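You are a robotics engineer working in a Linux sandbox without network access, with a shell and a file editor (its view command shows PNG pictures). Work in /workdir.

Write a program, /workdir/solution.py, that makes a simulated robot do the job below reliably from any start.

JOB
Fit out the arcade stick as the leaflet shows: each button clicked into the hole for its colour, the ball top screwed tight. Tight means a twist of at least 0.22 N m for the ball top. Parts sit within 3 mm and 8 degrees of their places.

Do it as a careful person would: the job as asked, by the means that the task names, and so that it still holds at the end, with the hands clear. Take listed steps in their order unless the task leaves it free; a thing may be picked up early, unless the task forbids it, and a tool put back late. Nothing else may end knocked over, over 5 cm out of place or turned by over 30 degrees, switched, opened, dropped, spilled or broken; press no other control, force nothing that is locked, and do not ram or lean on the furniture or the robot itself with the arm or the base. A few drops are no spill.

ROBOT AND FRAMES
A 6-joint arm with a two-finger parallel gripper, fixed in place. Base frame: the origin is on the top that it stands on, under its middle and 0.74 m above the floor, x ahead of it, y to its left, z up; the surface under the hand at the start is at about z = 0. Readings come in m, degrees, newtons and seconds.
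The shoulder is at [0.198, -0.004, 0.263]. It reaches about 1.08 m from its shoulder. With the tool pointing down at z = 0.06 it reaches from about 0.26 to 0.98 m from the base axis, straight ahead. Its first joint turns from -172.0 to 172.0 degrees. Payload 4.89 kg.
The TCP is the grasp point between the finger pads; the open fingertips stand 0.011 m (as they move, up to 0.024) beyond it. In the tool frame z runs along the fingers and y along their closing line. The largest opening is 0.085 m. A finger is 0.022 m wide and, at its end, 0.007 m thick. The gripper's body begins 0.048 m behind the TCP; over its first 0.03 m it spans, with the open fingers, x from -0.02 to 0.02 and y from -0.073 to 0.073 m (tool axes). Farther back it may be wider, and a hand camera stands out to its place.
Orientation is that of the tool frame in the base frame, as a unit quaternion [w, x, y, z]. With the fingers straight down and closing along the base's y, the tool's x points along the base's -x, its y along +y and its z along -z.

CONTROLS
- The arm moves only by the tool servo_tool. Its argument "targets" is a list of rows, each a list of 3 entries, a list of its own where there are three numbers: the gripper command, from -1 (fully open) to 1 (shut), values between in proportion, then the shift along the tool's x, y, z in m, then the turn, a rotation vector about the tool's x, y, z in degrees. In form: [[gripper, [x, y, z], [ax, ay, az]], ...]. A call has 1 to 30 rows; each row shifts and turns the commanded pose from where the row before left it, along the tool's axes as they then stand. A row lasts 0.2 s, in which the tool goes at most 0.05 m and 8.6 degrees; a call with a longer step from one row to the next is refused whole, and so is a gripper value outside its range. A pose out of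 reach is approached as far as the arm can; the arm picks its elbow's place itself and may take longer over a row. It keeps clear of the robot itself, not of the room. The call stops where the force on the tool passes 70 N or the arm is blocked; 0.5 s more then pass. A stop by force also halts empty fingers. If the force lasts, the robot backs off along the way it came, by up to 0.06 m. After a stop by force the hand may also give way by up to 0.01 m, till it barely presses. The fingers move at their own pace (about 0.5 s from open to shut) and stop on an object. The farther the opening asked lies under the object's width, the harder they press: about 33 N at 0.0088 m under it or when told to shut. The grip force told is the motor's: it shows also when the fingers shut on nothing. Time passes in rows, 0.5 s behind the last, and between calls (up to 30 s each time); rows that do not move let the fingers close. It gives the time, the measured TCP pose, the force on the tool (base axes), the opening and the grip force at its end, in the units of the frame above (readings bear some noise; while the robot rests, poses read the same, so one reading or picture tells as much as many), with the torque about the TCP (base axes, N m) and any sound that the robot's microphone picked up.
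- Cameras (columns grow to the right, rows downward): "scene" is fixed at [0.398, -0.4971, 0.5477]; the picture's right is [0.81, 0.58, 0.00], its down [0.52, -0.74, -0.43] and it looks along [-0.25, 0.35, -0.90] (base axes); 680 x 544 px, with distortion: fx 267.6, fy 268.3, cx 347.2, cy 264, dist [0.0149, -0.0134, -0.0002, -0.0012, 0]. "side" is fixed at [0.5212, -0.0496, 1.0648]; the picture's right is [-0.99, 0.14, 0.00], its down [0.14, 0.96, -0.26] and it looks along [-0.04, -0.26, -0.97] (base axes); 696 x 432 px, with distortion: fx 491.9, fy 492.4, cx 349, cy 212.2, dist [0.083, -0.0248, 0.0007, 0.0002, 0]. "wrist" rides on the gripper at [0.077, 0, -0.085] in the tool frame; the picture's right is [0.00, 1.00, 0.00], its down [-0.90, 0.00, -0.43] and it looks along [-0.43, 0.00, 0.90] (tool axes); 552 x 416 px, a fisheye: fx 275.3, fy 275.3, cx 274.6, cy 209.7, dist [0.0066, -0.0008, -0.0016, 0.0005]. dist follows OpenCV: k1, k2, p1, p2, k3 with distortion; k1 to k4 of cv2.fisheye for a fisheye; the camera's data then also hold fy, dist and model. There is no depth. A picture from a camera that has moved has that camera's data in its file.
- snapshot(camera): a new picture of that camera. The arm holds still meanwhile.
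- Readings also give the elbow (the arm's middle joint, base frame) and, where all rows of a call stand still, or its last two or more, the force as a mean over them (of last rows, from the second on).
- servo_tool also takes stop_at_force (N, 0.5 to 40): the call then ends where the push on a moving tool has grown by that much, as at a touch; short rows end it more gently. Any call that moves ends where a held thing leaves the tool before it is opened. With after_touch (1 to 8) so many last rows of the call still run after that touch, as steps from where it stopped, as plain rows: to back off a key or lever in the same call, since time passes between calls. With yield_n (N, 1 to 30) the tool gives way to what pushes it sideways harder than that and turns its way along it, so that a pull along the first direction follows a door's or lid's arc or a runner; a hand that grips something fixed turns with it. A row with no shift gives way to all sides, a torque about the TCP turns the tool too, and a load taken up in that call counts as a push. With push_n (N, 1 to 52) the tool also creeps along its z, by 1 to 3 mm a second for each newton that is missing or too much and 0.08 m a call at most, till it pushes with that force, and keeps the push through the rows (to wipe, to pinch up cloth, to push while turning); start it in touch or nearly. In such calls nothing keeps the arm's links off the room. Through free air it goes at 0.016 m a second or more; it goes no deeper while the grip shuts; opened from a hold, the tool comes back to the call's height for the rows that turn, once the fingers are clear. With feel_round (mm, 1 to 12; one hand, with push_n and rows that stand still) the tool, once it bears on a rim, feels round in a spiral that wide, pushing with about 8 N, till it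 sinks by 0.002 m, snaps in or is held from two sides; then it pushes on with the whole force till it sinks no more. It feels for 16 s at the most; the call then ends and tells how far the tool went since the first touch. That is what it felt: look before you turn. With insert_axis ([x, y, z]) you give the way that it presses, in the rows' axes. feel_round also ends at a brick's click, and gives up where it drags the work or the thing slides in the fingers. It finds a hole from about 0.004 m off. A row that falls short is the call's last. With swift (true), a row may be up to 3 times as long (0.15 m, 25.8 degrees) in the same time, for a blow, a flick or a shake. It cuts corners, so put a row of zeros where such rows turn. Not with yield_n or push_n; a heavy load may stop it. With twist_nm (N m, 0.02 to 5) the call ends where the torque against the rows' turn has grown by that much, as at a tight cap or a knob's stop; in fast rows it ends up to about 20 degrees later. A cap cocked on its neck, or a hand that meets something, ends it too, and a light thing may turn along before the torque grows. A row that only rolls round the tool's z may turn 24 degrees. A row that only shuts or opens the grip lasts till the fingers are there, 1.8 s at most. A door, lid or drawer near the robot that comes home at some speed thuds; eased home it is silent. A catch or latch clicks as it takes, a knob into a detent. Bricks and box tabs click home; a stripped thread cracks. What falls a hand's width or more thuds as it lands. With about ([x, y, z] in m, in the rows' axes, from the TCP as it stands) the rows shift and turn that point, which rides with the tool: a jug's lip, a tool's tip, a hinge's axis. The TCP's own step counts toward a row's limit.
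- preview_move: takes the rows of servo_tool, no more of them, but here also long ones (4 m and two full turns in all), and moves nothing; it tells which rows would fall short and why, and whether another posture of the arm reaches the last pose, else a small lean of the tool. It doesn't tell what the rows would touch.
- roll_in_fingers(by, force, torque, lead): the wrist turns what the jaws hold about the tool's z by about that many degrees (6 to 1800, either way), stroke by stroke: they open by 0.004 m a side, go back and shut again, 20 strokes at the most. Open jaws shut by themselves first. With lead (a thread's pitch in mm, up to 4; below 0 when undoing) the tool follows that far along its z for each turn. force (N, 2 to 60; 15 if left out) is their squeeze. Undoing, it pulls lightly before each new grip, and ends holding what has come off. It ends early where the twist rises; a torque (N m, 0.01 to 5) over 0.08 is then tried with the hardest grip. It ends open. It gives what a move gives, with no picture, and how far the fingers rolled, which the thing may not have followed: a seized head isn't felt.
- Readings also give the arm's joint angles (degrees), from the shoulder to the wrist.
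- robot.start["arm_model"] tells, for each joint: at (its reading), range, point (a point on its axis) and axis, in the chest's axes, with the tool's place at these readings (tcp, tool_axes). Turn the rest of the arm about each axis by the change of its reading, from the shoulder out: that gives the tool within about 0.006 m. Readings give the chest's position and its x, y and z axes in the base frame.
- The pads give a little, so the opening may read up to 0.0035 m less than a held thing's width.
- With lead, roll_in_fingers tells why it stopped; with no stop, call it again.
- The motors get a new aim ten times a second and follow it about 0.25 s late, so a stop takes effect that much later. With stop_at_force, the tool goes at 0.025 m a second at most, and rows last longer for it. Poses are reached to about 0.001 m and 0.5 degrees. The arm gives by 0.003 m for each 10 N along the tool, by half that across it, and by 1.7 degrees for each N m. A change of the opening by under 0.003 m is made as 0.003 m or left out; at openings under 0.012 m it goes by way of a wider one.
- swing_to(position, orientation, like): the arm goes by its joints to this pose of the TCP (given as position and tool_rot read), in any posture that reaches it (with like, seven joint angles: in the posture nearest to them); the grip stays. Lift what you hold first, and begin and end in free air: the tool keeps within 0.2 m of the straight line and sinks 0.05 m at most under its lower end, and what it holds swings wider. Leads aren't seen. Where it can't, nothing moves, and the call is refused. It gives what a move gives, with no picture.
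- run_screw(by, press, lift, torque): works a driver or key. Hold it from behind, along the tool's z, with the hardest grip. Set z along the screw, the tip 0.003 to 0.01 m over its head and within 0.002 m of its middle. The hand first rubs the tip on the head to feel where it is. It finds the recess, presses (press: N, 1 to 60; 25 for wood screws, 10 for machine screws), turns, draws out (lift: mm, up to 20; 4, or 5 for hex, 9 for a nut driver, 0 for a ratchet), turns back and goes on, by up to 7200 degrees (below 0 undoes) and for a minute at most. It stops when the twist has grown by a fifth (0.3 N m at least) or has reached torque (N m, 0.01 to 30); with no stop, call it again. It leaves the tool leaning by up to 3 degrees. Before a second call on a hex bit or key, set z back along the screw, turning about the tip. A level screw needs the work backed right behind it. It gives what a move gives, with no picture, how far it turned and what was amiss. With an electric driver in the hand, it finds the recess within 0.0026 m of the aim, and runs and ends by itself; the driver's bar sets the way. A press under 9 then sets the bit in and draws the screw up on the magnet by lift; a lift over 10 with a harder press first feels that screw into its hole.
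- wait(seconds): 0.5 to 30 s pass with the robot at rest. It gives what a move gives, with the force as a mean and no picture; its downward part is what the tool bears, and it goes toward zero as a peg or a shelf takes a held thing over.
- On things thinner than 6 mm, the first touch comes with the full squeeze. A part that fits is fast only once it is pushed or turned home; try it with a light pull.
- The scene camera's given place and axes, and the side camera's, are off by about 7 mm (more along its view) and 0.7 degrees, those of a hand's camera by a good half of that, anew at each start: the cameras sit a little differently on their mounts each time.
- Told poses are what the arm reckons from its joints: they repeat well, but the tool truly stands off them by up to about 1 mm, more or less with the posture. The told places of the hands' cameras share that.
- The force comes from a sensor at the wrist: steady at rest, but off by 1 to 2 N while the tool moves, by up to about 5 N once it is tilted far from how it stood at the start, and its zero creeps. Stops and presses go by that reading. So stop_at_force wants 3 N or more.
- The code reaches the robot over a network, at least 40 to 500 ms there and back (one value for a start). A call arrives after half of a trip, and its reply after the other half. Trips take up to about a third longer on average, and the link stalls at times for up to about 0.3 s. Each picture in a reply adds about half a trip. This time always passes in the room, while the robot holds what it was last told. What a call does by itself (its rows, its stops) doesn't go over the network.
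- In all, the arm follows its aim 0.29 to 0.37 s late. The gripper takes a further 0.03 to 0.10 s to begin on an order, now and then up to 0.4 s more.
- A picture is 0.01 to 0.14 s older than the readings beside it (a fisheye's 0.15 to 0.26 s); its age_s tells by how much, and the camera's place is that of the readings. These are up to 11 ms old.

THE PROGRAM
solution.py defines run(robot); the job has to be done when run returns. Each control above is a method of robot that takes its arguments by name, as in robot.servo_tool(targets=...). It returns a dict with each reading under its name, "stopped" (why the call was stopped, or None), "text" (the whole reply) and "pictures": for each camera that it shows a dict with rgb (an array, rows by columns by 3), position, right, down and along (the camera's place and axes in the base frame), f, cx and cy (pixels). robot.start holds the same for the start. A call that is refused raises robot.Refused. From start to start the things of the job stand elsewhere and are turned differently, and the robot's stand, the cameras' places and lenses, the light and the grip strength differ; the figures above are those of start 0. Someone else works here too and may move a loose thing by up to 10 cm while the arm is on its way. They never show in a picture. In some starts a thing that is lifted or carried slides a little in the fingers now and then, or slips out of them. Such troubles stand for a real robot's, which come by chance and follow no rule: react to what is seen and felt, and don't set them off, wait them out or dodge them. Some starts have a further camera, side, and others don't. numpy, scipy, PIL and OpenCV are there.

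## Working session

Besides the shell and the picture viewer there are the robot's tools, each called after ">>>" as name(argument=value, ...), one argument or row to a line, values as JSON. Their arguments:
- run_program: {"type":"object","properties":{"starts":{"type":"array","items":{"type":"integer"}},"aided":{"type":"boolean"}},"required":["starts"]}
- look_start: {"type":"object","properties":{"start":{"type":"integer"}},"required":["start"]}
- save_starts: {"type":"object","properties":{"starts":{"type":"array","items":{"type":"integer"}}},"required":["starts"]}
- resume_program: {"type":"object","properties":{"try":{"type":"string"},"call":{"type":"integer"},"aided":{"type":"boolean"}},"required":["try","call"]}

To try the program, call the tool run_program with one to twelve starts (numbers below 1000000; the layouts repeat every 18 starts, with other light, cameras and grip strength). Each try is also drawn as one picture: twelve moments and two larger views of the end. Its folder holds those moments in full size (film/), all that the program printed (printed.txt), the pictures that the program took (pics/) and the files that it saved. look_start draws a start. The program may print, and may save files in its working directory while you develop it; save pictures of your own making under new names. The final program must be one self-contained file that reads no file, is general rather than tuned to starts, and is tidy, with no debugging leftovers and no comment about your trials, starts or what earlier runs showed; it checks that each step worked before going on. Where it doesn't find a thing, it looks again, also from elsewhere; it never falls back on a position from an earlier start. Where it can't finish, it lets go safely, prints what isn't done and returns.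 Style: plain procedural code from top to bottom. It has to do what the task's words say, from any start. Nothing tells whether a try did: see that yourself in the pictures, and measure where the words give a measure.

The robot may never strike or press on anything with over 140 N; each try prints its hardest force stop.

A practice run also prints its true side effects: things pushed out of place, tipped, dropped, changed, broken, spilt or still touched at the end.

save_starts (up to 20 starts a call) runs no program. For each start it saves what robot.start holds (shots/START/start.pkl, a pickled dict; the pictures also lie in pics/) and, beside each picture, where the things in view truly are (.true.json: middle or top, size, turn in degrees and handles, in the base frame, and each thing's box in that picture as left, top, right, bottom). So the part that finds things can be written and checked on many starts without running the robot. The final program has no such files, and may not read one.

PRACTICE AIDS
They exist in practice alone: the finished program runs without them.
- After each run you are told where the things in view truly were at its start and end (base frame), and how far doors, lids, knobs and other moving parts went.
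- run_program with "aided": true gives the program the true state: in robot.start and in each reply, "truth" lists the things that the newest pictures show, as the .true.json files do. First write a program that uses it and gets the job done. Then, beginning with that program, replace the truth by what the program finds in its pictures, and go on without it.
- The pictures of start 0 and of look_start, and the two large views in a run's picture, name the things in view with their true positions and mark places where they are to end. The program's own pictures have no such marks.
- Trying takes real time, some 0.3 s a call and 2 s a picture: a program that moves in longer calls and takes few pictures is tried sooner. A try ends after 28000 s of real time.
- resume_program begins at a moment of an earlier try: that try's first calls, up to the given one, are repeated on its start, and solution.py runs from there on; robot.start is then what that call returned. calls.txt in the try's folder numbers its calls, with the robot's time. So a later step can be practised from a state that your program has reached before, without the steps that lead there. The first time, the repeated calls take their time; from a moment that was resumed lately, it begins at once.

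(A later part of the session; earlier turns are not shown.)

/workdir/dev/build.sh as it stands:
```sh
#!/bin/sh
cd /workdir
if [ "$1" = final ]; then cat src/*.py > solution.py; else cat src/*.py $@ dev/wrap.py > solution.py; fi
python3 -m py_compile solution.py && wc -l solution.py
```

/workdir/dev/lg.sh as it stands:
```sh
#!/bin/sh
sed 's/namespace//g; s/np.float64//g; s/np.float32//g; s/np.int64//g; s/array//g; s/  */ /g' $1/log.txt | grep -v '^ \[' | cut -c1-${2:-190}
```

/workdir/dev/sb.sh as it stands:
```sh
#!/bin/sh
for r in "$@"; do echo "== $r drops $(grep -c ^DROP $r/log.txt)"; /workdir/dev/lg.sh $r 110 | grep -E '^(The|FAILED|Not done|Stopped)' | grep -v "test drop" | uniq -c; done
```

>>> run_program(
  starts=[108,109,110,111,112,113,114,115,116,117,118,119],
  aided=true,
)

```text
start 108: the program ran to its end; ended at 808 s after 390 calls; force stops 0; side effects: none; picture: runs/025_start108/film.png
truly, at the start (base frame, m): shaft sleeve middle [0.784, -0.35, 0.023], turned -80.0 degrees; dust washer middle [0.86, -0.305, 0.02], turned -180.0 degrees; red arcade button middle [0.367, -0.263, 0.023], turned 165.0 degrees; orange arcade button middle [0.188, -0.276, 0.015], turned 91.0 degrees; yellow arcade button middle [0.189, -0.344, 0.015], turned -66.0 degrees; white arcade button middle [0.258, -0.422, 0.023], turned -165.0 degrees; blue arcade button middle [0.362, -0.324, 0.023], turned -87.0 degrees; teal arcade button middle [0.258, -0.174, 0.023], turned -69.0 degrees; green arcade button middle [0.309, -0.397, 0.023], turned 82.0 degrees; white arcade button middle [0.347, -0.169, 0.023], turned 85.0 degrees; ball top middle [0.78, -0.179, 0.024], turned -178.0 degrees
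truly, at the end (base frame, m): shaft sleeve middle [0.666, -0.302, 0.074], turned -82.0 degrees; dust washer middle [0.666, -0.302, 0.061], turned 175.0 degrees; red arcade button middle [0.577, -0.321, 0.054], turned 155.0 degrees; orange arcade button middle [0.54, -0.335, 0.054], turned 87.0 degrees; yellow arcade button middle [0.504, -0.335, 0.054], turned -31.0 degrees; white arcade button middle [0.474, -0.288, 0.054], turned -99.0 degrees; blue arcade button middle [0.584, -0.281, 0.054], turned -137.0 degrees; teal arcade button middle [0.547, -0.295, 0.054], turned -77.0 degrees; green arcade button middle [0.511, -0.295, 0.054], turned 138.0 degrees; white arcade button middle [0.467, -0.328, 0.054], turned 86.0 degrees; ball top middle [0.666, -0.302, 0.105], turned 111.0 degrees; arcade stick case middle [0.581, -0.305, 0.054], turned -180.0 degrees; green project board middle [0.58, -0.305, 0.012], turned -180.0 degrees; leaflet middle [0.58, -0.565, 0.133], turned 180.0 degrees

start 109: the program ran to its end; ended at 902 s after 442 calls; force stops 0; side effects: none; picture: runs/025_start109/film.png
truly, at the start (base frame, m): shaft sleeve middle [0.36, 0.823, 0.023], turned -50.0 degrees; dust washer middle [0.255, 0.91, 0.02], turned -90.0 degrees; red arcade button middle [0.162, 0.354, 0.023], turned 96.0 degrees; orange arcade button middle [0.392, 0.323, 0.023], turned 153.0 degrees; yellow arcade button middle [0.276, 0.401, 0.023], turned 78.0 degrees; white arcade button middle [0.337, 0.264, 0.015], turned 11.0 degrees; blue arcade button middle [0.355, 0.425, 0.023], turned -90.0 degrees; teal arcade button middle [0.199, 0.238, 0.015], turned -161.0 degrees; green arcade button middle [0.08, 0.347, 0.016], turned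 -90.0 degrees; white arcade button middle [0.22, 0.309, 0.023], turned 98.0 degrees; ball top middle [0.187, 0.836, 0.024], turned 165.0 degrees
truly, at the end (base frame, m): shaft sleeve middle [0.253, 0.715, 0.074], turned -56.0 degrees; dust washer middle [0.252, 0.715, 0.061], turned -162.0 degrees; red arcade button middle [0.271, 0.626, 0.054], turned 146.0 degrees; orange arcade button middle [0.285, 0.59, 0.054], turned 132.0 degrees; yellow arcade button middle [0.285, 0.553, 0.054], turned 124.0 degrees; white arcade button middle [0.278, 0.517, 0.054], turned 42.0 degrees; blue arcade button middle [0.231, 0.633, 0.054], turned -79.0 degrees; teal arcade button middle [0.245, 0.597, 0.054], turned -56.0 degrees; green arcade button middle [0.245, 0.56, 0.054], turned -22.0 degrees; white arcade button middle [0.238, 0.524, 0.054], turned 150.0 degrees; ball top middle [0.253, 0.715, 0.105], turned 109.0 degrees; arcade stick case middle [0.255, 0.63, 0.054], turned -90.0 degrees; green project board middle [0.255, 0.63, 0.012], turned -90.0 degrees; leaflet middle [0.515, 0.63, 0.133], turned -90.0 degrees

start 110: the program ran to its end; ended at 1058 s after 431 calls; force stops 0; side effects: none; picture: runs/025_start110/film.png
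truly, at the start (base frame, m): shaft sleeve middle [0.822, -0.38, 0.023], turned 49.0 degrees; dust washer middle [0.91, -0.305, 0.02], turned -180.0 degrees; red arcade button middle [0.235, -0.32, 0.015], turned -127.0 degrees; orange arcade button middle [0.415, -0.2, 0.023], turned -172.0 degrees; yellow arcade button middle [0.337, -0.368, 0.023], turned -76.0 degrees; white arcade button middle [0.319, -0.221, 0.023], turned -177.0 degrees; blue arcade button middle [0.425, -0.405, 0.023], turned 180.0 degrees; teal arcade button middle [0.26, -0.251, 0.015], turned 83.0 degrees; green arcade button middle [0.405, -0.339, 0.023], turned 180.0 degrees; white arcade button middle [0.237, -0.382, 0.015], turned -104.0 degrees; ball top middle [0.94, -0.368, 0.024], turned -21.0 degrees; arcade stick case middle [0.63, -0.305, 0.054], turned 180.0 degrees; green project board middle [0.63, -0.305, 0.012], turned 180.0 degrees
truly, at the end (base frame, m): shaft sleeve middle [0.715, -0.302, 0.074], turned 55.0 degrees; dust washer middle [0.715, -0.302, 0.061], turned 171.0 degrees; red arcade button middle [0.626, -0.32, 0.054], turned -43.0 degrees; orange arcade button middle [0.59, -0.334, 0.054], turned 106.0 degrees; yellow arcade button middle [0.553, -0.335, 0.054], turned -52.0 degrees; white arcade button middle [0.517, -0.328, 0.054], turned -157.0 degrees; blue arcade button middle [0.633, -0.28, 0.054], turned 174.0 degrees; teal arcade button middle [0.597, -0.294, 0.054], turned 62.0 degrees; green arcade button middle [0.56, -0.295, 0.054], turned -116.0 degrees; white arcade button middle [0.524, -0.288, 0.054], turned -40.0 degrees; ball top middle [0.715, -0.302, 0.105], turned -92.0 degrees; arcade stick case middle [0.63, -0.304, 0.054],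 turned -180.0 degrees; green project board middle [0.63, -0.305, 0.012], turned -180.0 degrees; leaflet middle [0.63, -0.565, 0.133], turned 180.0 degrees

start 111: the program ran to its end; ended at 923 s after 435 calls; force stops 0; side effects: none; picture: runs/025_start111/film.png
truly, at the start (base frame, m): shaft sleeve middle [0.711, -0.433, 0.023], turned 71.0 degrees; dust washer middle [0.86, -0.305, 0.02], turned 180.0 degrees; red arcade button middle [0.366, -0.281, 0.023], turned -66.0 degrees; orange arcade button middle [0.299, -0.269, 0.023], turned 109.0 degrees; yellow arcade button middle [0.195, -0.265, 0.015], turned 26.0 degrees; white arcade button middle [0.189, -0.331, 0.015], turned -101.0 degrees; blue arcade button middle [0.383, -0.357, 0.023], turned 119.0 degrees; teal arcade button middle [0.295, -0.391, 0.023], turned -33.0 degrees; green arcade button middle [0.289, -0.333, 0.023], turned -162.0 degrees; white arcade button middle [0.308, -0.483, 0.016], turned 175.0 degrees; ball top middle [0.821, -0.177, 0.024], turned -125.0 degrees; arcade stick case middle [0.58, -0.305, 0.054], turned 180.0 degrees; green project board middle [0.58, -0.305, 0.012], turned 180.0 degrees; leaflet middle [0.673, -0.567, 0.133], turned 180.0 degrees
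truly, at the end (base frame, m): shaft sleeve middle [0.666, -0.302, 0.074], turned 79.0 degrees; dust washer middle [0.666, -0.302, 0.061], turned 175.0 degrees; red arcade button middle [0.577, -0.32, 0.054], turned -122.0 degrees; orange arcade button middle [0.54, -0.334, 0.054], turned -162.0 degrees; yellow arcade button middle [0.504, -0.334, 0.054], turned 57.0 degrees; white arcade button middle [0.467, -0.327, 0.054], turned -55.0 degrees; blue arcade button middle [0.584, -0.28, 0.054], turned 141.0 degrees; teal arcade button middle [0.547, -0.294, 0.054], turned 7.0 degrees; green arcade button middle [0.511, -0.294, 0.054], turned -176.0 degrees; white arcade button middle [0.474, -0.287, 0.054], turned -86.0 degrees; ball top middle [0.666, -0.302, 0.105], turned -163.0 degrees; arcade stick case middle [0.581, -0.304, 0.054], turned -180.0 degrees; green project board middle [0.58, -0.305, 0.012], turned -180.0 degrees; leaflet middle [0.673, -0.567, 0.133], turned 180.0 degrees

start 112: the program ran to its end; ended at 853 s after 423 calls; force stops 0; side effects: none; picture: runs/025_start112/film.png
truly, at the start (base frame, m): shaft sleeve middle [0.354, -0.122, 0.023], turned 160.0 degrees; dust washer middle [0.305, -0.04, 0.02], turned -90.0 degrees; red arcade button middle [0.455, -0.703, 0.015], turned 124.0 degrees; orange arcade button middle [0.25, -0.708, 0.015], turned 105.0 degrees; yellow arcade button middle [0.197, -0.523, 0.023], turned 129.0 degrees; white arcade button middle [0.27, -0.572, 0.023], turned 101.0 degrees; blue arcade button middle [0.426, -0.518, 0.023], turned 161.0 degrees; teal arcade button middle [0.207, -0.62, 0.023], turned -90.0 degrees; green arcade button middle [0.127, -0.599, 0.016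], turned -96.0 degrees; white arcade button middle [0.325, -0.708, 0.015], turned -112.0 degrees; ball top middle [0.431, -0.014, 0.024], turned 70.0 degrees; leaflet middle [0.565, -0.32, 0.133], turned -90.0 degrees; arcade stick case middle [0.305, -0.32, 0.054], turned -90.0 degrees; green project board middle [0.305, -0.32, 0.012], turned -90.0 degrees
truly, at the end (base frame, m): shaft sleeve middle [0.302, -0.232, 0.074], turned 147.0 degrees; dust washer middle [0.302, -0.232, 0.061], turned -112.0 degrees; red arcade button middle [0.32, -0.321, 0.054], turned 160.0 degrees; orange arcade button middle [0.334, -0.358, 0.054], turned -141.0 degrees; yellow arcade button middle [0.335, -0.394, 0.054], turned 168.0 degrees; white arcade button middle [0.288, -0.424, 0.054], turned 112.0 degrees; blue arcade button middle [0.28, -0.315, 0.054], turned 52.0 degrees; teal arcade button middle [0.294, -0.351, 0.054], turned -71.0 degrees; green arcade button middle [0.295, -0.388, 0.054], turned 131.0 degrees; white arcade button middle [0.328, -0.431, 0.054], turned -104.0 degrees; ball top middle [0.301, -0.233, 0.105], turned 2.0 degrees; arcade stick case middle [0.304, -0.318, 0.054], turned -90.0 degrees; green project board middle [0.305, -0.32, 0.012], turned -90.0 degrees; leaflet middle [0.565, -0.32, 0.133], turned -90.0 degrees

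start 113: the program ran to its end; ended at 847 s after 408 calls; force stops 0; side effects: none; picture: runs/025_start113/film.png
truly, at the start (base frame, m): shaft sleeve middle [0.361, 0.851, 0.023], turned 83.0 degrees; dust washer middle [0.255, 0.91, 0.02], turned -90.0 degrees; red arcade button middle [0.085, 0.395, 0.016], turned 87.0 degrees; orange arcade button middle [0.237, 0.373, 0.023], turned 171.0 degrees; yellow arcade button middle [0.166, 0.438, 0.023], turned -134.0 degrees; white arcade button middle [0.185, 0.313, 0.023], turned -139.0 degrees; blue arcade button middle [0.355, 0.425, 0.023], turned -90.0 degrees; teal arcade button middle [0.252, 0.236, 0.015], turned 170.0 degrees; green arcade button middle [0.359, 0.242, 0.015], turned 60.0 degrees; white arcade button middle [0.087, 0.324, 0.015], turned -23.0 degrees; ball top middle [0.139, 0.871, 0.024], turned 80.0 degrees; arcade stick case middle [0.255, 0.63, 0.054], turned -90.0 degrees; green project board middle [0.255, 0.63, 0.012], turned -90.0 degrees
truly, at the end (base frame, m): shaft sleeve middle [0.253, 0.716, 0.074], turned 82.0 degrees; dust washer middle [0.253, 0.716, 0.061], turned -37.0 degrees; red arcade button middle [0.271, 0.627, 0.054], turned 142.0 degrees; orange arcade button middle [0.285, 0.59, 0.054], turned 71.0 degrees; yellow arcade button middle [0.285, 0.554, 0.054], turned -146.0 degrees; white arcade button middle [0.278, 0.517, 0.054], turned -131.0 degrees; blue arcade button middle [0.231, 0.634, 0.054], turned -71.0 degrees; teal arcade button middle [0.245, 0.597, 0.054], turned 131.0 degrees; green arcade button middle [0.245, 0.561, 0.054], turned 131.0 degrees; white arcade button middle [0.238, 0.524, 0.054], turned -26.0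 degrees; ball top middle [0.253, 0.716, 0.105], turned 47.0 degrees; arcade stick case middle [0.255, 0.631, 0.054], turned -90.0 degrees; green project board middle [0.255, 0.63, 0.012], turned -90.0 degrees; leaflet middle [0.515, 0.63, 0.133], turned -90.0 degrees

start 114: the program ran to its end; ended at 1154 s after 472 calls; force stops 0; side effects: none; picture: runs/025_start114/film.png
truly, at the start (base frame, m): shaft sleeve middle [0.843, -0.374, 0.023], turned -31.0 degrees; dust washer middle [0.91, -0.255, 0.02], turned 180.0 degrees; red arcade button middle [0.405, -0.157, 0.023], turned 180.0 degrees; orange arcade button middle [0.253, -0.315, 0.015], turned 6.0 degrees; yellow arcade button middle [0.417, -0.071, 0.016], turned 24.0 degrees; white arcade button middle [0.343, -0.077, 0.016], turned 11.0 degrees; blue arcade button middle [0.425, -0.355, 0.023], turned 180.0 degrees; teal arcade button middle [0.418, -0.23, 0.023], turned 56.0 degrees; green arcade button middle [0.405, -0.289, 0.023], turned 180.0 degrees; white arcade button middle [0.309, -0.238, 0.023], turned -14.0 degrees; ball top middle [0.868, -0.059, 0.017], turned -21.0 degrees
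truly, at the end (base frame, m): shaft sleeve middle [0.716, -0.252, 0.074], turned -31.0 degrees; dust washer middle [0.716, -0.252, 0.061], turned -177.0 degrees; red arcade button middle [0.627, -0.27, 0.054], turned 131.0 degrees; orange arcade button middle [0.59, -0.285, 0.054], turned 4.0 degrees; yellow arcade button middle [0.554, -0.285, 0.054], turned 108.0 degrees; white arcade button middle [0.524, -0.238, 0.054], turned 172.0 degrees; blue arcade button middle [0.634, -0.23, 0.054], turned 168.0 degrees; teal arcade button middle [0.597, -0.245, 0.054], turned 124.0 degrees; green arcade button middle [0.561, -0.245, 0.054], turned -93.0 degrees; white arcade button middle [0.517, -0.278, 0.054], turned 11.0 degrees; ball top middle [0.716, -0.252, 0.105], turned 59.0 degrees; arcade stick case middle [0.631, -0.254, 0.054], turned -180.0 degrees; green project board middle [0.63, -0.255, 0.012], turned -180.0 degrees; leaflet middle [0.63, -0.515, 0.133], turned 180.0 degrees

start 115: the program ran to its end; ended at 1007 s after 429 calls; force stops 0; side effects: none; picture: runs/025_start115/film.png
truly, at the start (base frame, m): shaft sleeve middle [0.787, -0.389, 0.023], turned 32.0 degrees; dust washer middle [0.86, -0.255, 0.02], turned -180.0 degrees; red arcade button middle [0.39, -0.152, 0.023], turned 167.0 degrees; orange arcade button middle [0.381, -0.228, 0.023], turned -174.0 degrees; yellow arcade button middle [0.399, -0.094, 0.019], turned 172.0 degrees; white arcade button middle [0.278, -0.363, 0.023], turned 87.0 degrees; blue arcade button middle [0.383, -0.292, 0.023], turned -13.0 degrees; teal arcade button middle [0.293, -0.179, 0.023], turned 68.0 degrees; green arcade button middle [0.329, -0.285, 0.023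], turned -82.0 degrees; white arcade button middle [0.187, -0.296, 0.015], turned -118.0 degrees; ball top middle [0.769, -0.171, 0.024], turned -65.0 degrees; arcade stick case middle [0.58, -0.255, 0.054], turned -180.0 degrees; green project board middle [0.58, -0.255, 0.012], turned -180.0 degrees; leaflet middle [0.58, -0.515, 0.133], turned 180.0 degrees
truly, at the end (base frame, m): shaft sleeve middle [0.666, -0.252, 0.074], turned 25.0 degrees; dust washer middle [0.666, -0.252, 0.061], turned 175.0 degrees; red arcade button middle [0.577, -0.27, 0.054], turned 167.0 degrees; orange arcade button middle [0.541, -0.285, 0.054], turned -129.0 degrees; yellow arcade button middle [0.504, -0.285, 0.054], turned 75.0 degrees; white arcade button middle [0.474, -0.238, 0.054], turned 62.0 degrees; blue arcade button middle [0.584, -0.23, 0.054], turned 11.0 degrees; teal arcade button middle [0.547, -0.244, 0.054], turned 98.0 degrees; green arcade button middle [0.511, -0.245, 0.054], turned -26.0 degrees; white arcade button middle [0.468, -0.278, 0.054], turned -71.0 degrees; ball top middle [0.666, -0.252, 0.105], turned -101.0 degrees; arcade stick case middle [0.581, -0.254, 0.054], turned -180.0 degrees; green project board middle [0.58, -0.255, 0.012], turned 180.0 degrees; leaflet middle [0.58, -0.515, 0.133], turned 180.0 degrees

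start 116: the program ran to its end; ended at 1031 s after 527 calls; force stops 0; side effects: none; picture: runs/025_start116/film.png
truly, at the start (base frame, m): shaft sleeve middle [0.746, -0.332, 0.023], turned 112.0 degrees; dust washer middle [0.91, -0.205, 0.02], turned -180.0 degrees; red arcade button middle [0.355, -0.318, 0.023], turned -63.0 degrees; orange arcade button middle [0.236, -0.177, 0.015], turned -126.0 degrees; yellow arcade button middle [0.366, -0.18, 0.023], turned -2.0 degrees; white arcade button middle [0.36, -0.261, 0.023], turned 170.0 degrees; blue arcade button middle [0.425, -0.305, 0.023], turned 180.0 degrees; teal arcade button middle [0.438, -0.145, 0.023], turned -69.0 degrees; green arcade button middle [0.405, -0.035, 0.016], turned -14.0 degrees; white arcade button middle [0.309, -0.026, 0.016], turned 6.0 degrees; ball top middle [0.821, -0.102, 0.024], turned -170.0 degrees; leaflet middle [0.632, -0.467, 0.133], turned -179.0 degrees
truly, at the end (base frame, m): shaft sleeve middle [0.716, -0.202, 0.074], turned 114.0 degrees; dust washer middle [0.716, -0.202, 0.061], turned 179.0 degrees; red arcade button middle [0.627, -0.221, 0.054], turned -95.0 degrees; orange arcade button middle [0.59, -0.235, 0.054], turned -138.0 degrees; yellow arcade button middle [0.554, -0.235, 0.054], turned 47.0 degrees; white arcade button middle [0.517, -0.228, 0.054], turned -169.0 degrees; blue arcade button middle [0.634, -0.181, 0.054], turned 178.0 degrees; teal arcade button middle [0.597, -0.195, 0.054], turned -63.0 degrees; green arcade button middle [0.561, -0.195, 0.054], turned 41.0 degrees; white arcade button middle [0.524, -0.188, 0.054], turned 143.0 degrees; ball top middle [0.716, -0.202, 0.105], turned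 160.0 degrees; arcade stick case middle [0.631, -0.205, 0.054], turned -180.0 degrees; green project board middle [0.63, -0.205, 0.012], turned -180.0 degrees; leaflet middle [0.632, -0.467, 0.133], turned -179.0 degrees

start 117: the program ran to its end; ended at 1071 s after 460 calls; force stops 0; side effects: none; picture: runs/025_start117/film.png
truly, at the start (base frame, m): shaft sleeve middle [0.767, -0.354, 0.023], turned 134.0 degrees; dust washer middle [0.86, -0.305, 0.02], turned -180.0 degrees; red arcade button middle [0.349, -0.331, 0.023], turned -87.0 degrees; orange arcade button middle [0.377, -0.181, 0.023], turned -116.0 degrees; yellow arcade button middle [0.188, -0.336, 0.015], turned 115.0 degrees; white arcade button middle [0.265, -0.428, 0.023], turned 114.0 degrees; blue arcade button middle [0.356, -0.393, 0.023], turned -122.0 degrees; teal arcade button middle [0.268, -0.145, 0.015], turned 69.0 degrees; green arcade button middle [0.352, -0.265, 0.023], turned -83.0 degrees; white arcade button middle [0.3, -0.273, 0.023], turned 180.0 degrees; ball top middle [0.78, -0.18, 0.024], turned -95.0 degrees; arcade stick case middle [0.58, -0.305, 0.054], turned 180.0 degrees; green project board middle [0.58, -0.305, 0.012], turned 180.0 degrees
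truly, at the end (base frame, m): shaft sleeve middle [0.666, -0.302, 0.074], turned 169.0 degrees; dust washer middle [0.665, -0.302, 0.061], turned 177.0 degrees; red arcade button middle [0.577, -0.321, 0.054], turned -117.0 degrees; orange arcade button middle [0.541, -0.335, 0.054], turned -19.0 degrees; yellow arcade button middle [0.504, -0.335, 0.054], turned 79.0 degrees; white arcade button middle [0.474, -0.288, 0.054], turned -177.0 degrees; blue arcade button middle [0.584, -0.281, 0.054], turned -168.0 degrees; teal arcade button middle [0.547, -0.295, 0.054], turned 56.0 degrees; green arcade button middle [0.511, -0.295, 0.054], turned -89.0 degrees; white arcade button middle [0.468, -0.328, 0.054], turned -167.0 degrees; ball top middle [0.666, -0.302, 0.105], turned -129.0 degrees; arcade stick case middle [0.581, -0.305, 0.054], turned -180.0 degrees; green project board middle [0.58, -0.305, 0.012], turned -180.0 degrees; leaflet middle [0.559, -0.563, 0.133], turned 180.0 degrees

start 118: the program ran to its end; ended at 908 s after 441 calls; force stops 0; side effects: none; picture: runs/025_start118/film.png
truly, at the start (base frame, m): shaft sleeve middle [0.489, -0.444, 0.023], turned -98.0 degrees; dust washer middle [0.81, -0.305, 0.02], turned -180.0 degrees; red arcade button middle [0.349, -0.129, 0.016], turned 148.0 degrees; orange arcade button middle [0.264, -0.145, 0.015], turned -52.0 degrees; yellow arcade button middle [0.138, -0.395, 0.015], turned 116.0 degrees; white arcade button middle [0.183, -0.141, 0.015], turned -100.0 degrees; blue arcade button middle [0.325, -0.405, 0.023], turned -180.0 degrees; teal arcade button middle [0.316, -0.213, 0.023], turned -113.0 degrees; green arcade button middle [0.248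, -0.401, 0.023], turned -89.0 degrees; white arcade button middle [0.228, -0.321, 0.023], turned -73.0 degrees; ball top middle [0.757, -0.339, 0.024], turned 104.0 degrees; arcade stick case middle [0.53, -0.305, 0.054], turned -180.0 degrees; green project board middle [0.53, -0.305, 0.012], turned -180.0 degrees; leaflet middle [0.59, -0.567, 0.133], turned -180.0 degrees
truly, at the end (base frame, m): shaft sleeve middle [0.616, -0.302, 0.074], turned -79.0 degrees; dust washer middle [0.616, -0.303, 0.061], turned 166.0 degrees; red arcade button middle [0.527, -0.321, 0.054], turned 169.0 degrees; orange arcade button middle [0.49, -0.335, 0.054], turned -83.0 degrees; yellow arcade button middle [0.454, -0.335, 0.054], turned 161.0 degrees; white arcade button middle [0.424, -0.288, 0.054], turned -128.0 degrees; blue arcade button middle [0.534, -0.281, 0.054], turned -179.0 degrees; teal arcade button middle [0.497, -0.295, 0.054], turned -43.0 degrees; green arcade button middle [0.461, -0.295, 0.054], turned -25.0 degrees; white arcade button middle [0.417, -0.328, 0.054], turned -50.0 degrees; ball top middle [0.616, -0.302, 0.105], turned 74.0 degrees; arcade stick case middle [0.531, -0.305, 0.054], turned -180.0 degrees; green project board middle [0.53, -0.305, 0.012], turned -180.0 degrees; leaflet middle [0.59, -0.567, 0.133], turned -180.0 degrees

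start 119: the program ran to its end; ended at 984 s after 497 calls; force stops 0; side effects: none; picture: runs/025_start119/film.png
truly, at the start (base frame, m): shaft sleeve middle [0.551, 0.066, 0.023], turned -67.0 degrees; dust washer middle [0.385, 0.046, 0.02], turned -45.0 degrees; red arcade button middle [0.623, -0.447, 0.016], turned -41.0 degrees; orange arcade button middle [0.717, -0.472, 0.023], turned -40.0 degrees; yellow arcade button middle [0.728, -0.362, 0.023], turned 126.0 degrees; white arcade button middle [0.876, -0.195, 0.016], turned 165.0 degrees; blue arcade button middle [0.782, -0.216, 0.023], turned -40.0 degrees; teal arcade button middle [0.822, -0.447, 0.015], turned 132.0 degrees; green arcade button middle [0.922, -0.24, 0.016], turned -50.0 degrees; white arcade button middle [0.776, -0.301, 0.023], turned 140.0 degrees; ball top middle [0.457, 0.085, 0.024], turned 85.0 degrees; arcade stick case middle [0.583, -0.152, 0.054], turned -45.0 degrees; green project board middle [0.583, -0.152, 0.012], turned -45.0 degrees
truly, at the end (base frame, m): shaft sleeve middle [0.52, -0.092, 0.074], turned -89.0 degrees; dust washer middle [0.52, -0.092, 0.061], turned -55.0 degrees; red arcade button middle [0.595, -0.142, 0.054], turned 71.0 degrees; orange arcade button middle [0.631, -0.158, 0.054], turned -23.0 degrees; yellow arcade button middle [0.657, -0.183, 0.054], turned 175.0 degrees; white arcade button middle [0.645, -0.238, 0.054], turned 161.0 degrees; blue arcade button middle [0.562, -0.166, 0.054], turned 11.0 degrees; teal arcade button middle [0.598, -0.181, 0.054], turned 111.0 degrees; green arcade button middle [0.624, -0.207, 0.054], turned -163.0 degrees; white arcade button middle [0.678, -0.214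, 0.054], turned 142.0 degrees; ball top middle [0.519, -0.092, 0.105], turned 38.0 degrees; arcade stick case middle [0.581, -0.151, 0.054], turned -45.0 degrees; green project board middle [0.583, -0.152, 0.012], turned -45.0 degrees; leaflet middle [0.767, 0.032, 0.133], turned -45.0 degrees
```

```bash
cd /workdir && dev/sb.sh runs/025_*; for r in runs/025_*; do echo $r; dev/lg.sh $r 200 | grep -E "^(rolled|All parts|real time)" | tail -4; done; cat runs/025_start108/printed.txt
```

```text
== runs/025_start108 drops 0
== runs/025_start109 drops 0
== runs/025_start110 drops 0
== runs/025_start111 drops 0
== runs/025_start112 drops 0
== runs/025_start113 drops 0
== runs/025_start114 drops 0
== runs/025_start115 drops 0
      1 The orange button: the grip is not on the part.
      1 The white button: the part was lost in lifting.
== runs/025_start116 drops 0
      1 The white button: the part was lost in lifting.
      1 The yellow button: the part did not get there.
      1 The red ball: the part was lost in lifting.
== runs/025_start117 drops 0
      1 The white button: the part has moved.
      1 The orange button: the part did not get there.
== runs/025_start118 drops 0
== runs/025_start119 drops 0
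runs/025_start108
rolled [ 0.6655 -0.3019 0.1207] 28.0 the twist at the wrist rose to the torque asked for
rolled [ 0.6654 -0.3022 0.1207] 0.0 the twist at the wrist rose to the torque asked for
All parts are fitted and the ball top is tight.
real time 1049 cpu 30
runs/025_start109
rolled [0.2514 0.7158 0.1209] 28.0 the twist at the wrist rose to the torque asked for
rolled [0.2516 0.715 0.1206] 0.0 the twist at the wrist rose to the torque asked for
All parts are fitted and the ball top is tight.
real time 1247 cpu 32
runs/025_start110
rolled [ 0.7147 -0.3021 0.12 ] 8.0 the twist at the wrist rose to the torque asked for
rolled [ 0.7147 -0.3019 0.1201] 0.0 the twist at the wrist rose to the torque asked for
All parts are fitted and the ball top is tight.
real time 1309 cpu 32
runs/025_start111
rolled [ 0.6647 -0.3024 0.1231] 9.0 the twist at the wrist rose to the torque asked for
rolled [ 0.665 -0.303 0.1234] 0.0 the twist at the wrist rose to the torque asked for
All parts are fitted and the ball top is tight.
real time 1240 cpu 36
runs/025_start112
rolled [ 0.3017 -0.2329 0.1185] 8.0 the twist at the wrist rose to the torque asked for
rolled [ 0.3024 -0.232 0.1183] 0.0 the twist at the wrist rose to the torque asked for
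All parts are fitted and the ball top is tight.
real time 1129 cpu 35
runs/025_start113
rolled [0.2528 0.7156 0.1205] 9.0 the twist at the wrist rose to the torque asked for
rolled [0.253 0.7157 0.1205] 0.0 the twist at the wrist rose to the torque asked for
All parts are fitted and the ball top is tight.
real time 1121 cpu 32
runs/025_start114
rolled [ 0.7148 -0.2516 0.1199] 7.0 the twist at the wrist rose to the torque asked for
rolled [ 0.7159 -0.2519 0.1198] 0.0 the twist at the wrist rose to the torque asked for
All parts are fitted and the ball top is tight.
real time 1337 cpu 45
runs/025_start115
rolled [ 0.6654 -0.2511 0.1196] 8.0 the twist at the wrist rose to the torque asked for
rolled [ 0.666 -0.2515 0.1206] 0.0 the twist at the wrist rose to the torque asked for
All parts are fitted and the ball top is tight.
real time 1212 cpu 34
runs/025_start116
rolled [ 0.7149 -0.2035 0.1204] 0.0 the twist at the wrist rose to the torque asked for
rolled [ 0.7145 -0.2038 0.1208] 0.0 the twist at the wrist rose to the torque asked for
All parts are fitted and the ball top is tight.
real time 1309 cpu 47
runs/025_start117
rolled [ 0.665 -0.3031 0.1195] 9.0 the twist at the wrist rose to the torque asked for
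rolled [ 0.6648 -0.3033 0.1195] 0.0 the twist at the wrist rose to the torque asked for
All parts are fitted and the ball top is tight.
real time 1286 cpu 40
runs/025_start118
rolled [ 0.6154 -0.3041 0.1201] 8.0 the twist at the wrist rose to the torque asked for
rolled [ 0.6157 -0.3038 0.1207] 0.0 the twist at the wrist rose to the torque asked for
All parts are fitted and the ball top is tight.
real time 1195 cpu 35
runs/025_start119
rolled [ 0.5202 -0.0924 0.12 ] 8.0 the twist at the wrist rose to the torque asked for
rolled [ 0.5205 -0.0916 0.1201] 0.0 the twist at the wrist rose to the torque asked for
All parts are fitted and the ball top is tight.
real time 1246 cpu 42
```

View /workdir/runs/025_start114/film.png

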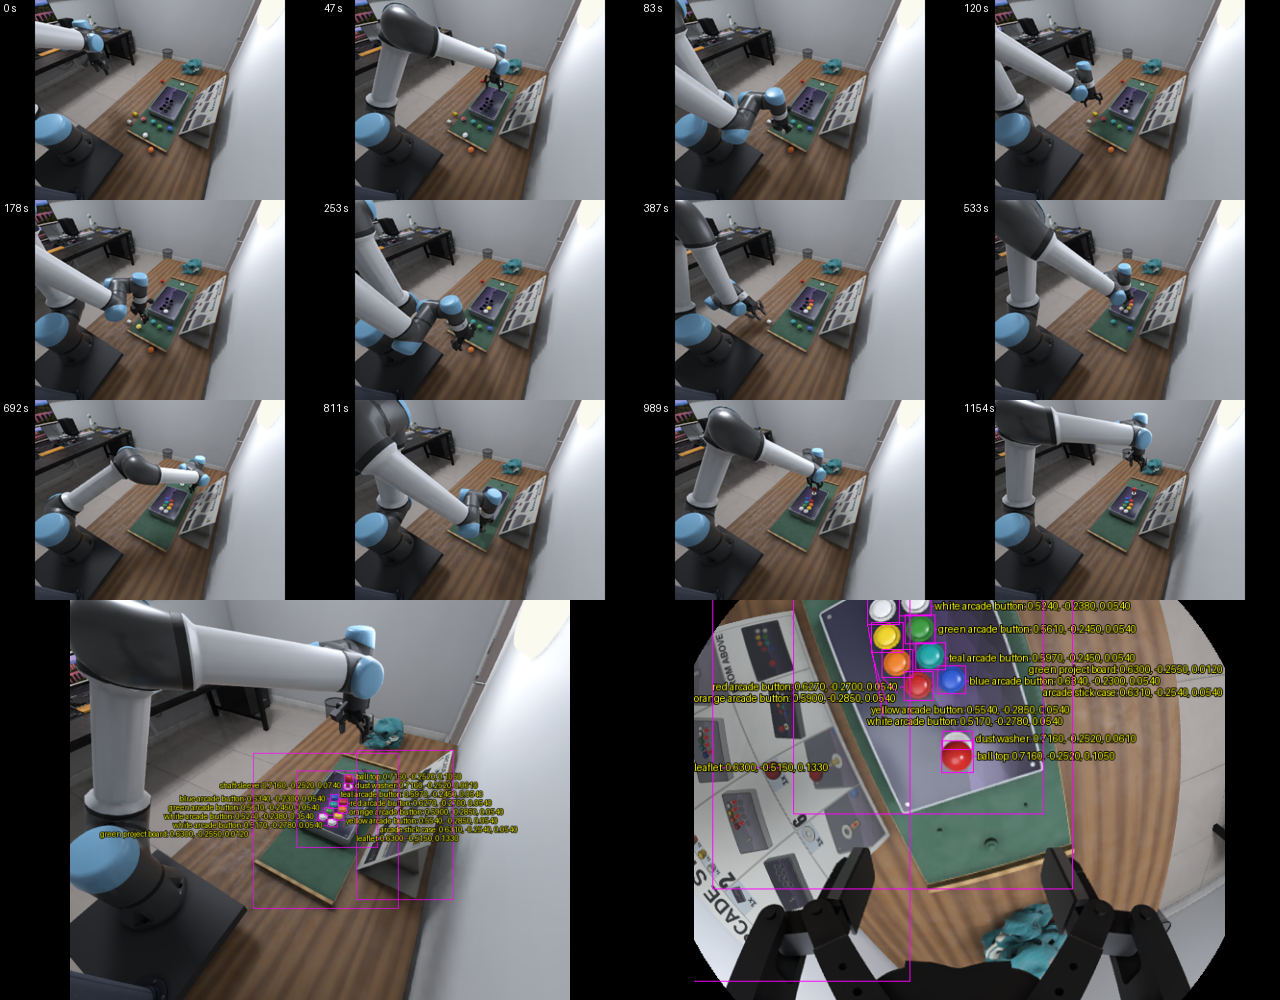

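```bash
cd /workdir && dev/lg.sh runs/025_start115 170 | sed -n '/== button orange/,/== button red/p'; grep -n "" runs/025_start115/moves.txt | awk 'NR>=62 && NR<=84' | cut -c1-230; cat dev/t_track.py | head -40
```

```text
== button orange 182.4
measure orange 2 ('button', ([ 0.3809, -0.2269, 0.032 ]), ([ 0., -0., 1.]), ([0.9 , 0.98, 0.66, 0.54]))
plan button orange 2.0 (([0.033, 0. , 0.005, 0. , 0. , 0. , 0. ]), True, 'open', 0.011, 'tilt', (0.0), ([0.0408, 0.0298, 0.0948]), (0.0))
before grasp [ 0.365 -0.1732 -0.0269] 0.75
The orange button: the grip is not on the part.
SETBACK None

== button orange 216.5
measure orange 0 None
listed [('red', ([ 0.77 , -0.172, 0.026]), 0.98), ('green', ([ 0.33 , -0.284, 0.026]), 0.98), ('teal', ([ 0.293, -0.177, 0.026]), 0.98), ('white', ([ 0.86 , -0.254, 0.026
measure orange 2 ('button', ([ 0.3153, -0.239 , 0.032 ]), ([0., 0., 1.]), ([0.74, 0.86, 0.63, 0.53]))
plan button orange 2.0 (([0.033, 0. , 0.005, 0. , 0. , 0. , 0. ]), True, 'open', 0.011, 'tilt', (0.0), ([0.0408, 0.0298, 0.0948]), (0.0))
before grasp [-0.1378 -0.2961 -0.0205] 0.84
line up [ 0.6212 -0.638 0.9083]
line up [-0.5731 -0.2255 -0.3732]
line up [-0.5368 -0.1363 0.4262]
lowered [-0.0559 -0.0033 0.0344] False [0.4, -0.8, 0.6]
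seat head orange [ 0.9241 -0.4999 -0.9291] 0.57 0.77
touch [ 0.635 -0.9559 0.2832]
press 20 [ 0.535 -1.0559 -0.6168] snap

== button red 297.1
62:87 servo_tool 1 {} t 173.9 [0.5027, -0.2837, 0.1456] F [0.1, 0.0, 0.2] T [0.0, 0.02, -0.01] op 0.0 30.3 None {}
63:88 servo_tool 5 {} t 176.0 [0.5026, -0.2836, 0.1117] F [0.2, 0.2, 1.3] T [-0.02, 0.03, 0.01] op 0.0 31.4 None {}
64:89 servo_tool 8 {'stop_at_force': 4.0} t 178.4 [0.5031, -0.2842, 0.0938] F [0.4, 0.1, 1.7] T [0.0, 0.06, 0.01] op 0.0 28.9 stopped in row 7: the force on the tool changed by as much as was asked; the commanded pos {}
65:90 servo_tool 7 {'stop_at_force': 20} t 180.3 [0.503, -0.284, 0.0928] F [0.4, -0.3, 3.2] T [0.04, 0.07, 0.0] op 0.0 28.8 stopped in row 5: the force on the tool changed by as much as was asked; the commanded pos {'heard': 'snap
66:91 servo_tool 5 {} t 182.4 [0.5029, -0.2834, 0.1329] F [0.3, -0.2, -0.1] T [0.03, 0.04, 0.0] op 0.0 31.4 None {}
67:92 servo_tool 1 {} t 184.2 [0.5029, -0.2834, 0.1328] F [0.4, 0.0, -0.2] T [0.0, 0.06, 0.01] op 0.0853 0.2 None {}
68:93 servo_tool 6 {} t 186.6 [0.4023, -0.2266, 0.1114] F [-0.1, -0.7, 1.2] T [0.1, -0.04, 0.0] op 0.0853 0.1 None {}
69:95 servo_tool 16 {} t 191.6 [0.3741, -0.2072, 0.1106] F [0.9, -0.2, 1.1] T [0.05, 0.13, 0.0] op 0.0853 0.1 None {}
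70:97 servo_tool 1 {} t 195.4 [0.3741, -0.2072, 0.1105] F [0.8, -0.1, 1.0] T [0.03, 0.11, 0.0] op 0.0441 0.1 None {}
71:98 servo_tool 9 {} t 198.3 [0.3807, -0.2272, 0.1001] F [-0.2, 0.0, 0.9] T [0.01, -0.03, 0.01] op 0.0441 0.1 None {}
72:100 servo_tool 5 {} t 201.0 [0.381, -0.2273, 0.0841] F [-0.1, -0.1, 0.9] T [0.01, -0.02, 0.02] op 0.0441 0.1 None {}
73:101 servo_tool 10 {'stop_at_force': 4.0} t 204.1 [0.3807, -0.2273, 0.05] F [-0.3, 0.1, 0.9] T [-0.01, -0.04, 0.02] op 0.0441 0.0 None {}
74:102 servo_tool 3 {} t 205.8 [0.3818, -0.2273, 0.0501] F [-0.4, 0.0, 0.9] T [0.0, -0.07, 0.01] op 0.0441 0.2 None {}
75:103 servo_tool 3 {} t 207.5 [0.3808, -0.2271, 0.0509] F [-0.3, 0.1, 1.0] T [-0.01, -0.05, 0.01] op 0.0441 0.0 None {}
76:104 servo_tool 3 {} t 209.1 [0.3818, -0.2266, 0.05] F [-0.3, 0.1, 1.0] T [-0.02, -0.05, 0.0] op 0.0441 0.1 None {}
77:105 servo_tool 1 {} t 210.6 [0.3818, -0.2266, 0.0499] F [-0.1, 0.0, 0.9] T [-0.01, -0.02, 0.0] op 0.0229 0.2 None {}
78:106 servo_tool 2 {} t 212.1 [0.3818, -0.2266, 0.0499] F [-0.1, 0.0, 0.7] T [-0.01, -0.02, 0.0] op 0.0229 0.1 None {}
79:108 servo_tool 1 {} t 214.2 [0.3818, -0.2266, 0.0499] F [0.0, -0.1, 1.0] T [0.01, 0.0, 0.0] op 0.0447 0.0 None {}
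80:109 servo_tool 6 {} t 216.5 [0.3816, -0.2262, 0.09] F [0.3, -0.7, 0.1] T [0.09, 0.02, -0.01] op 0.0447 0.0 None {}
81:110 servo_tool 1 {} t 218.0 [0.3815, -0.2262, 0.0898] F [0.2, -0.8, 0.2] T [0.1, 0.01, -0.01] op 0.0847 0.1 None {}
82:111 servo_tool 5 {} t 220.1 [0.366, -0.2146, 0.1173] F [0.7, -0.3, 0.4] T [0.05, 0.11, 0.0] op 0.0847 0.1 None {}
83:113 servo_tool 12 {} t 224.3 [0.3124, -0.2824, 0.3129] F [-0.8, -0.2, 0.8] T [0.04, -0.14, 0.0] op 0.0847 0.1 None {}
84:115 servo_tool 11 {} t 228.3 [0.5816, -0.2801, 0.3118] F [-0.3, -0.3, 2.1] T [0.12, -0.07, 0.02] op 0.0847 0.2 None {}
"""moves of loose things by truth between records"""
from data import *
for run in sys.argv[1:]:
    print('--',run);last={}
    for i,r in enumerate(records(run)):
        T=r['truth'] or []
        for t in T:
            if t['name'].split()[-1] not in ('button','sleeve','washer','top','case','leaflet','board'): continue
            c=np.array(t['centre']);n=t['name']
            L=last.setdefault(n,[])
            if L and min(np.linalg.norm(c-x) for x in L)>0.004 and (c[2]<0.04 or t['name'].split()[-1] in('case','leaflet')) and not (n.startswith('white') and len(L)<2) and not (r['held'] and kc(n)==(r['held'].kind,r['held'].colour)):
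                print(i,r['t'],r['tag'][-30:],n,L[-1],'->',c,t.get('tilt'))
            if not L or min(np.linalg.norm(c-x) for x in L)>0.004: L.append(c)
```

```bash
cd /workdir && dev/build.sh dev/stress.py
```

```text
1506 solution.py
```

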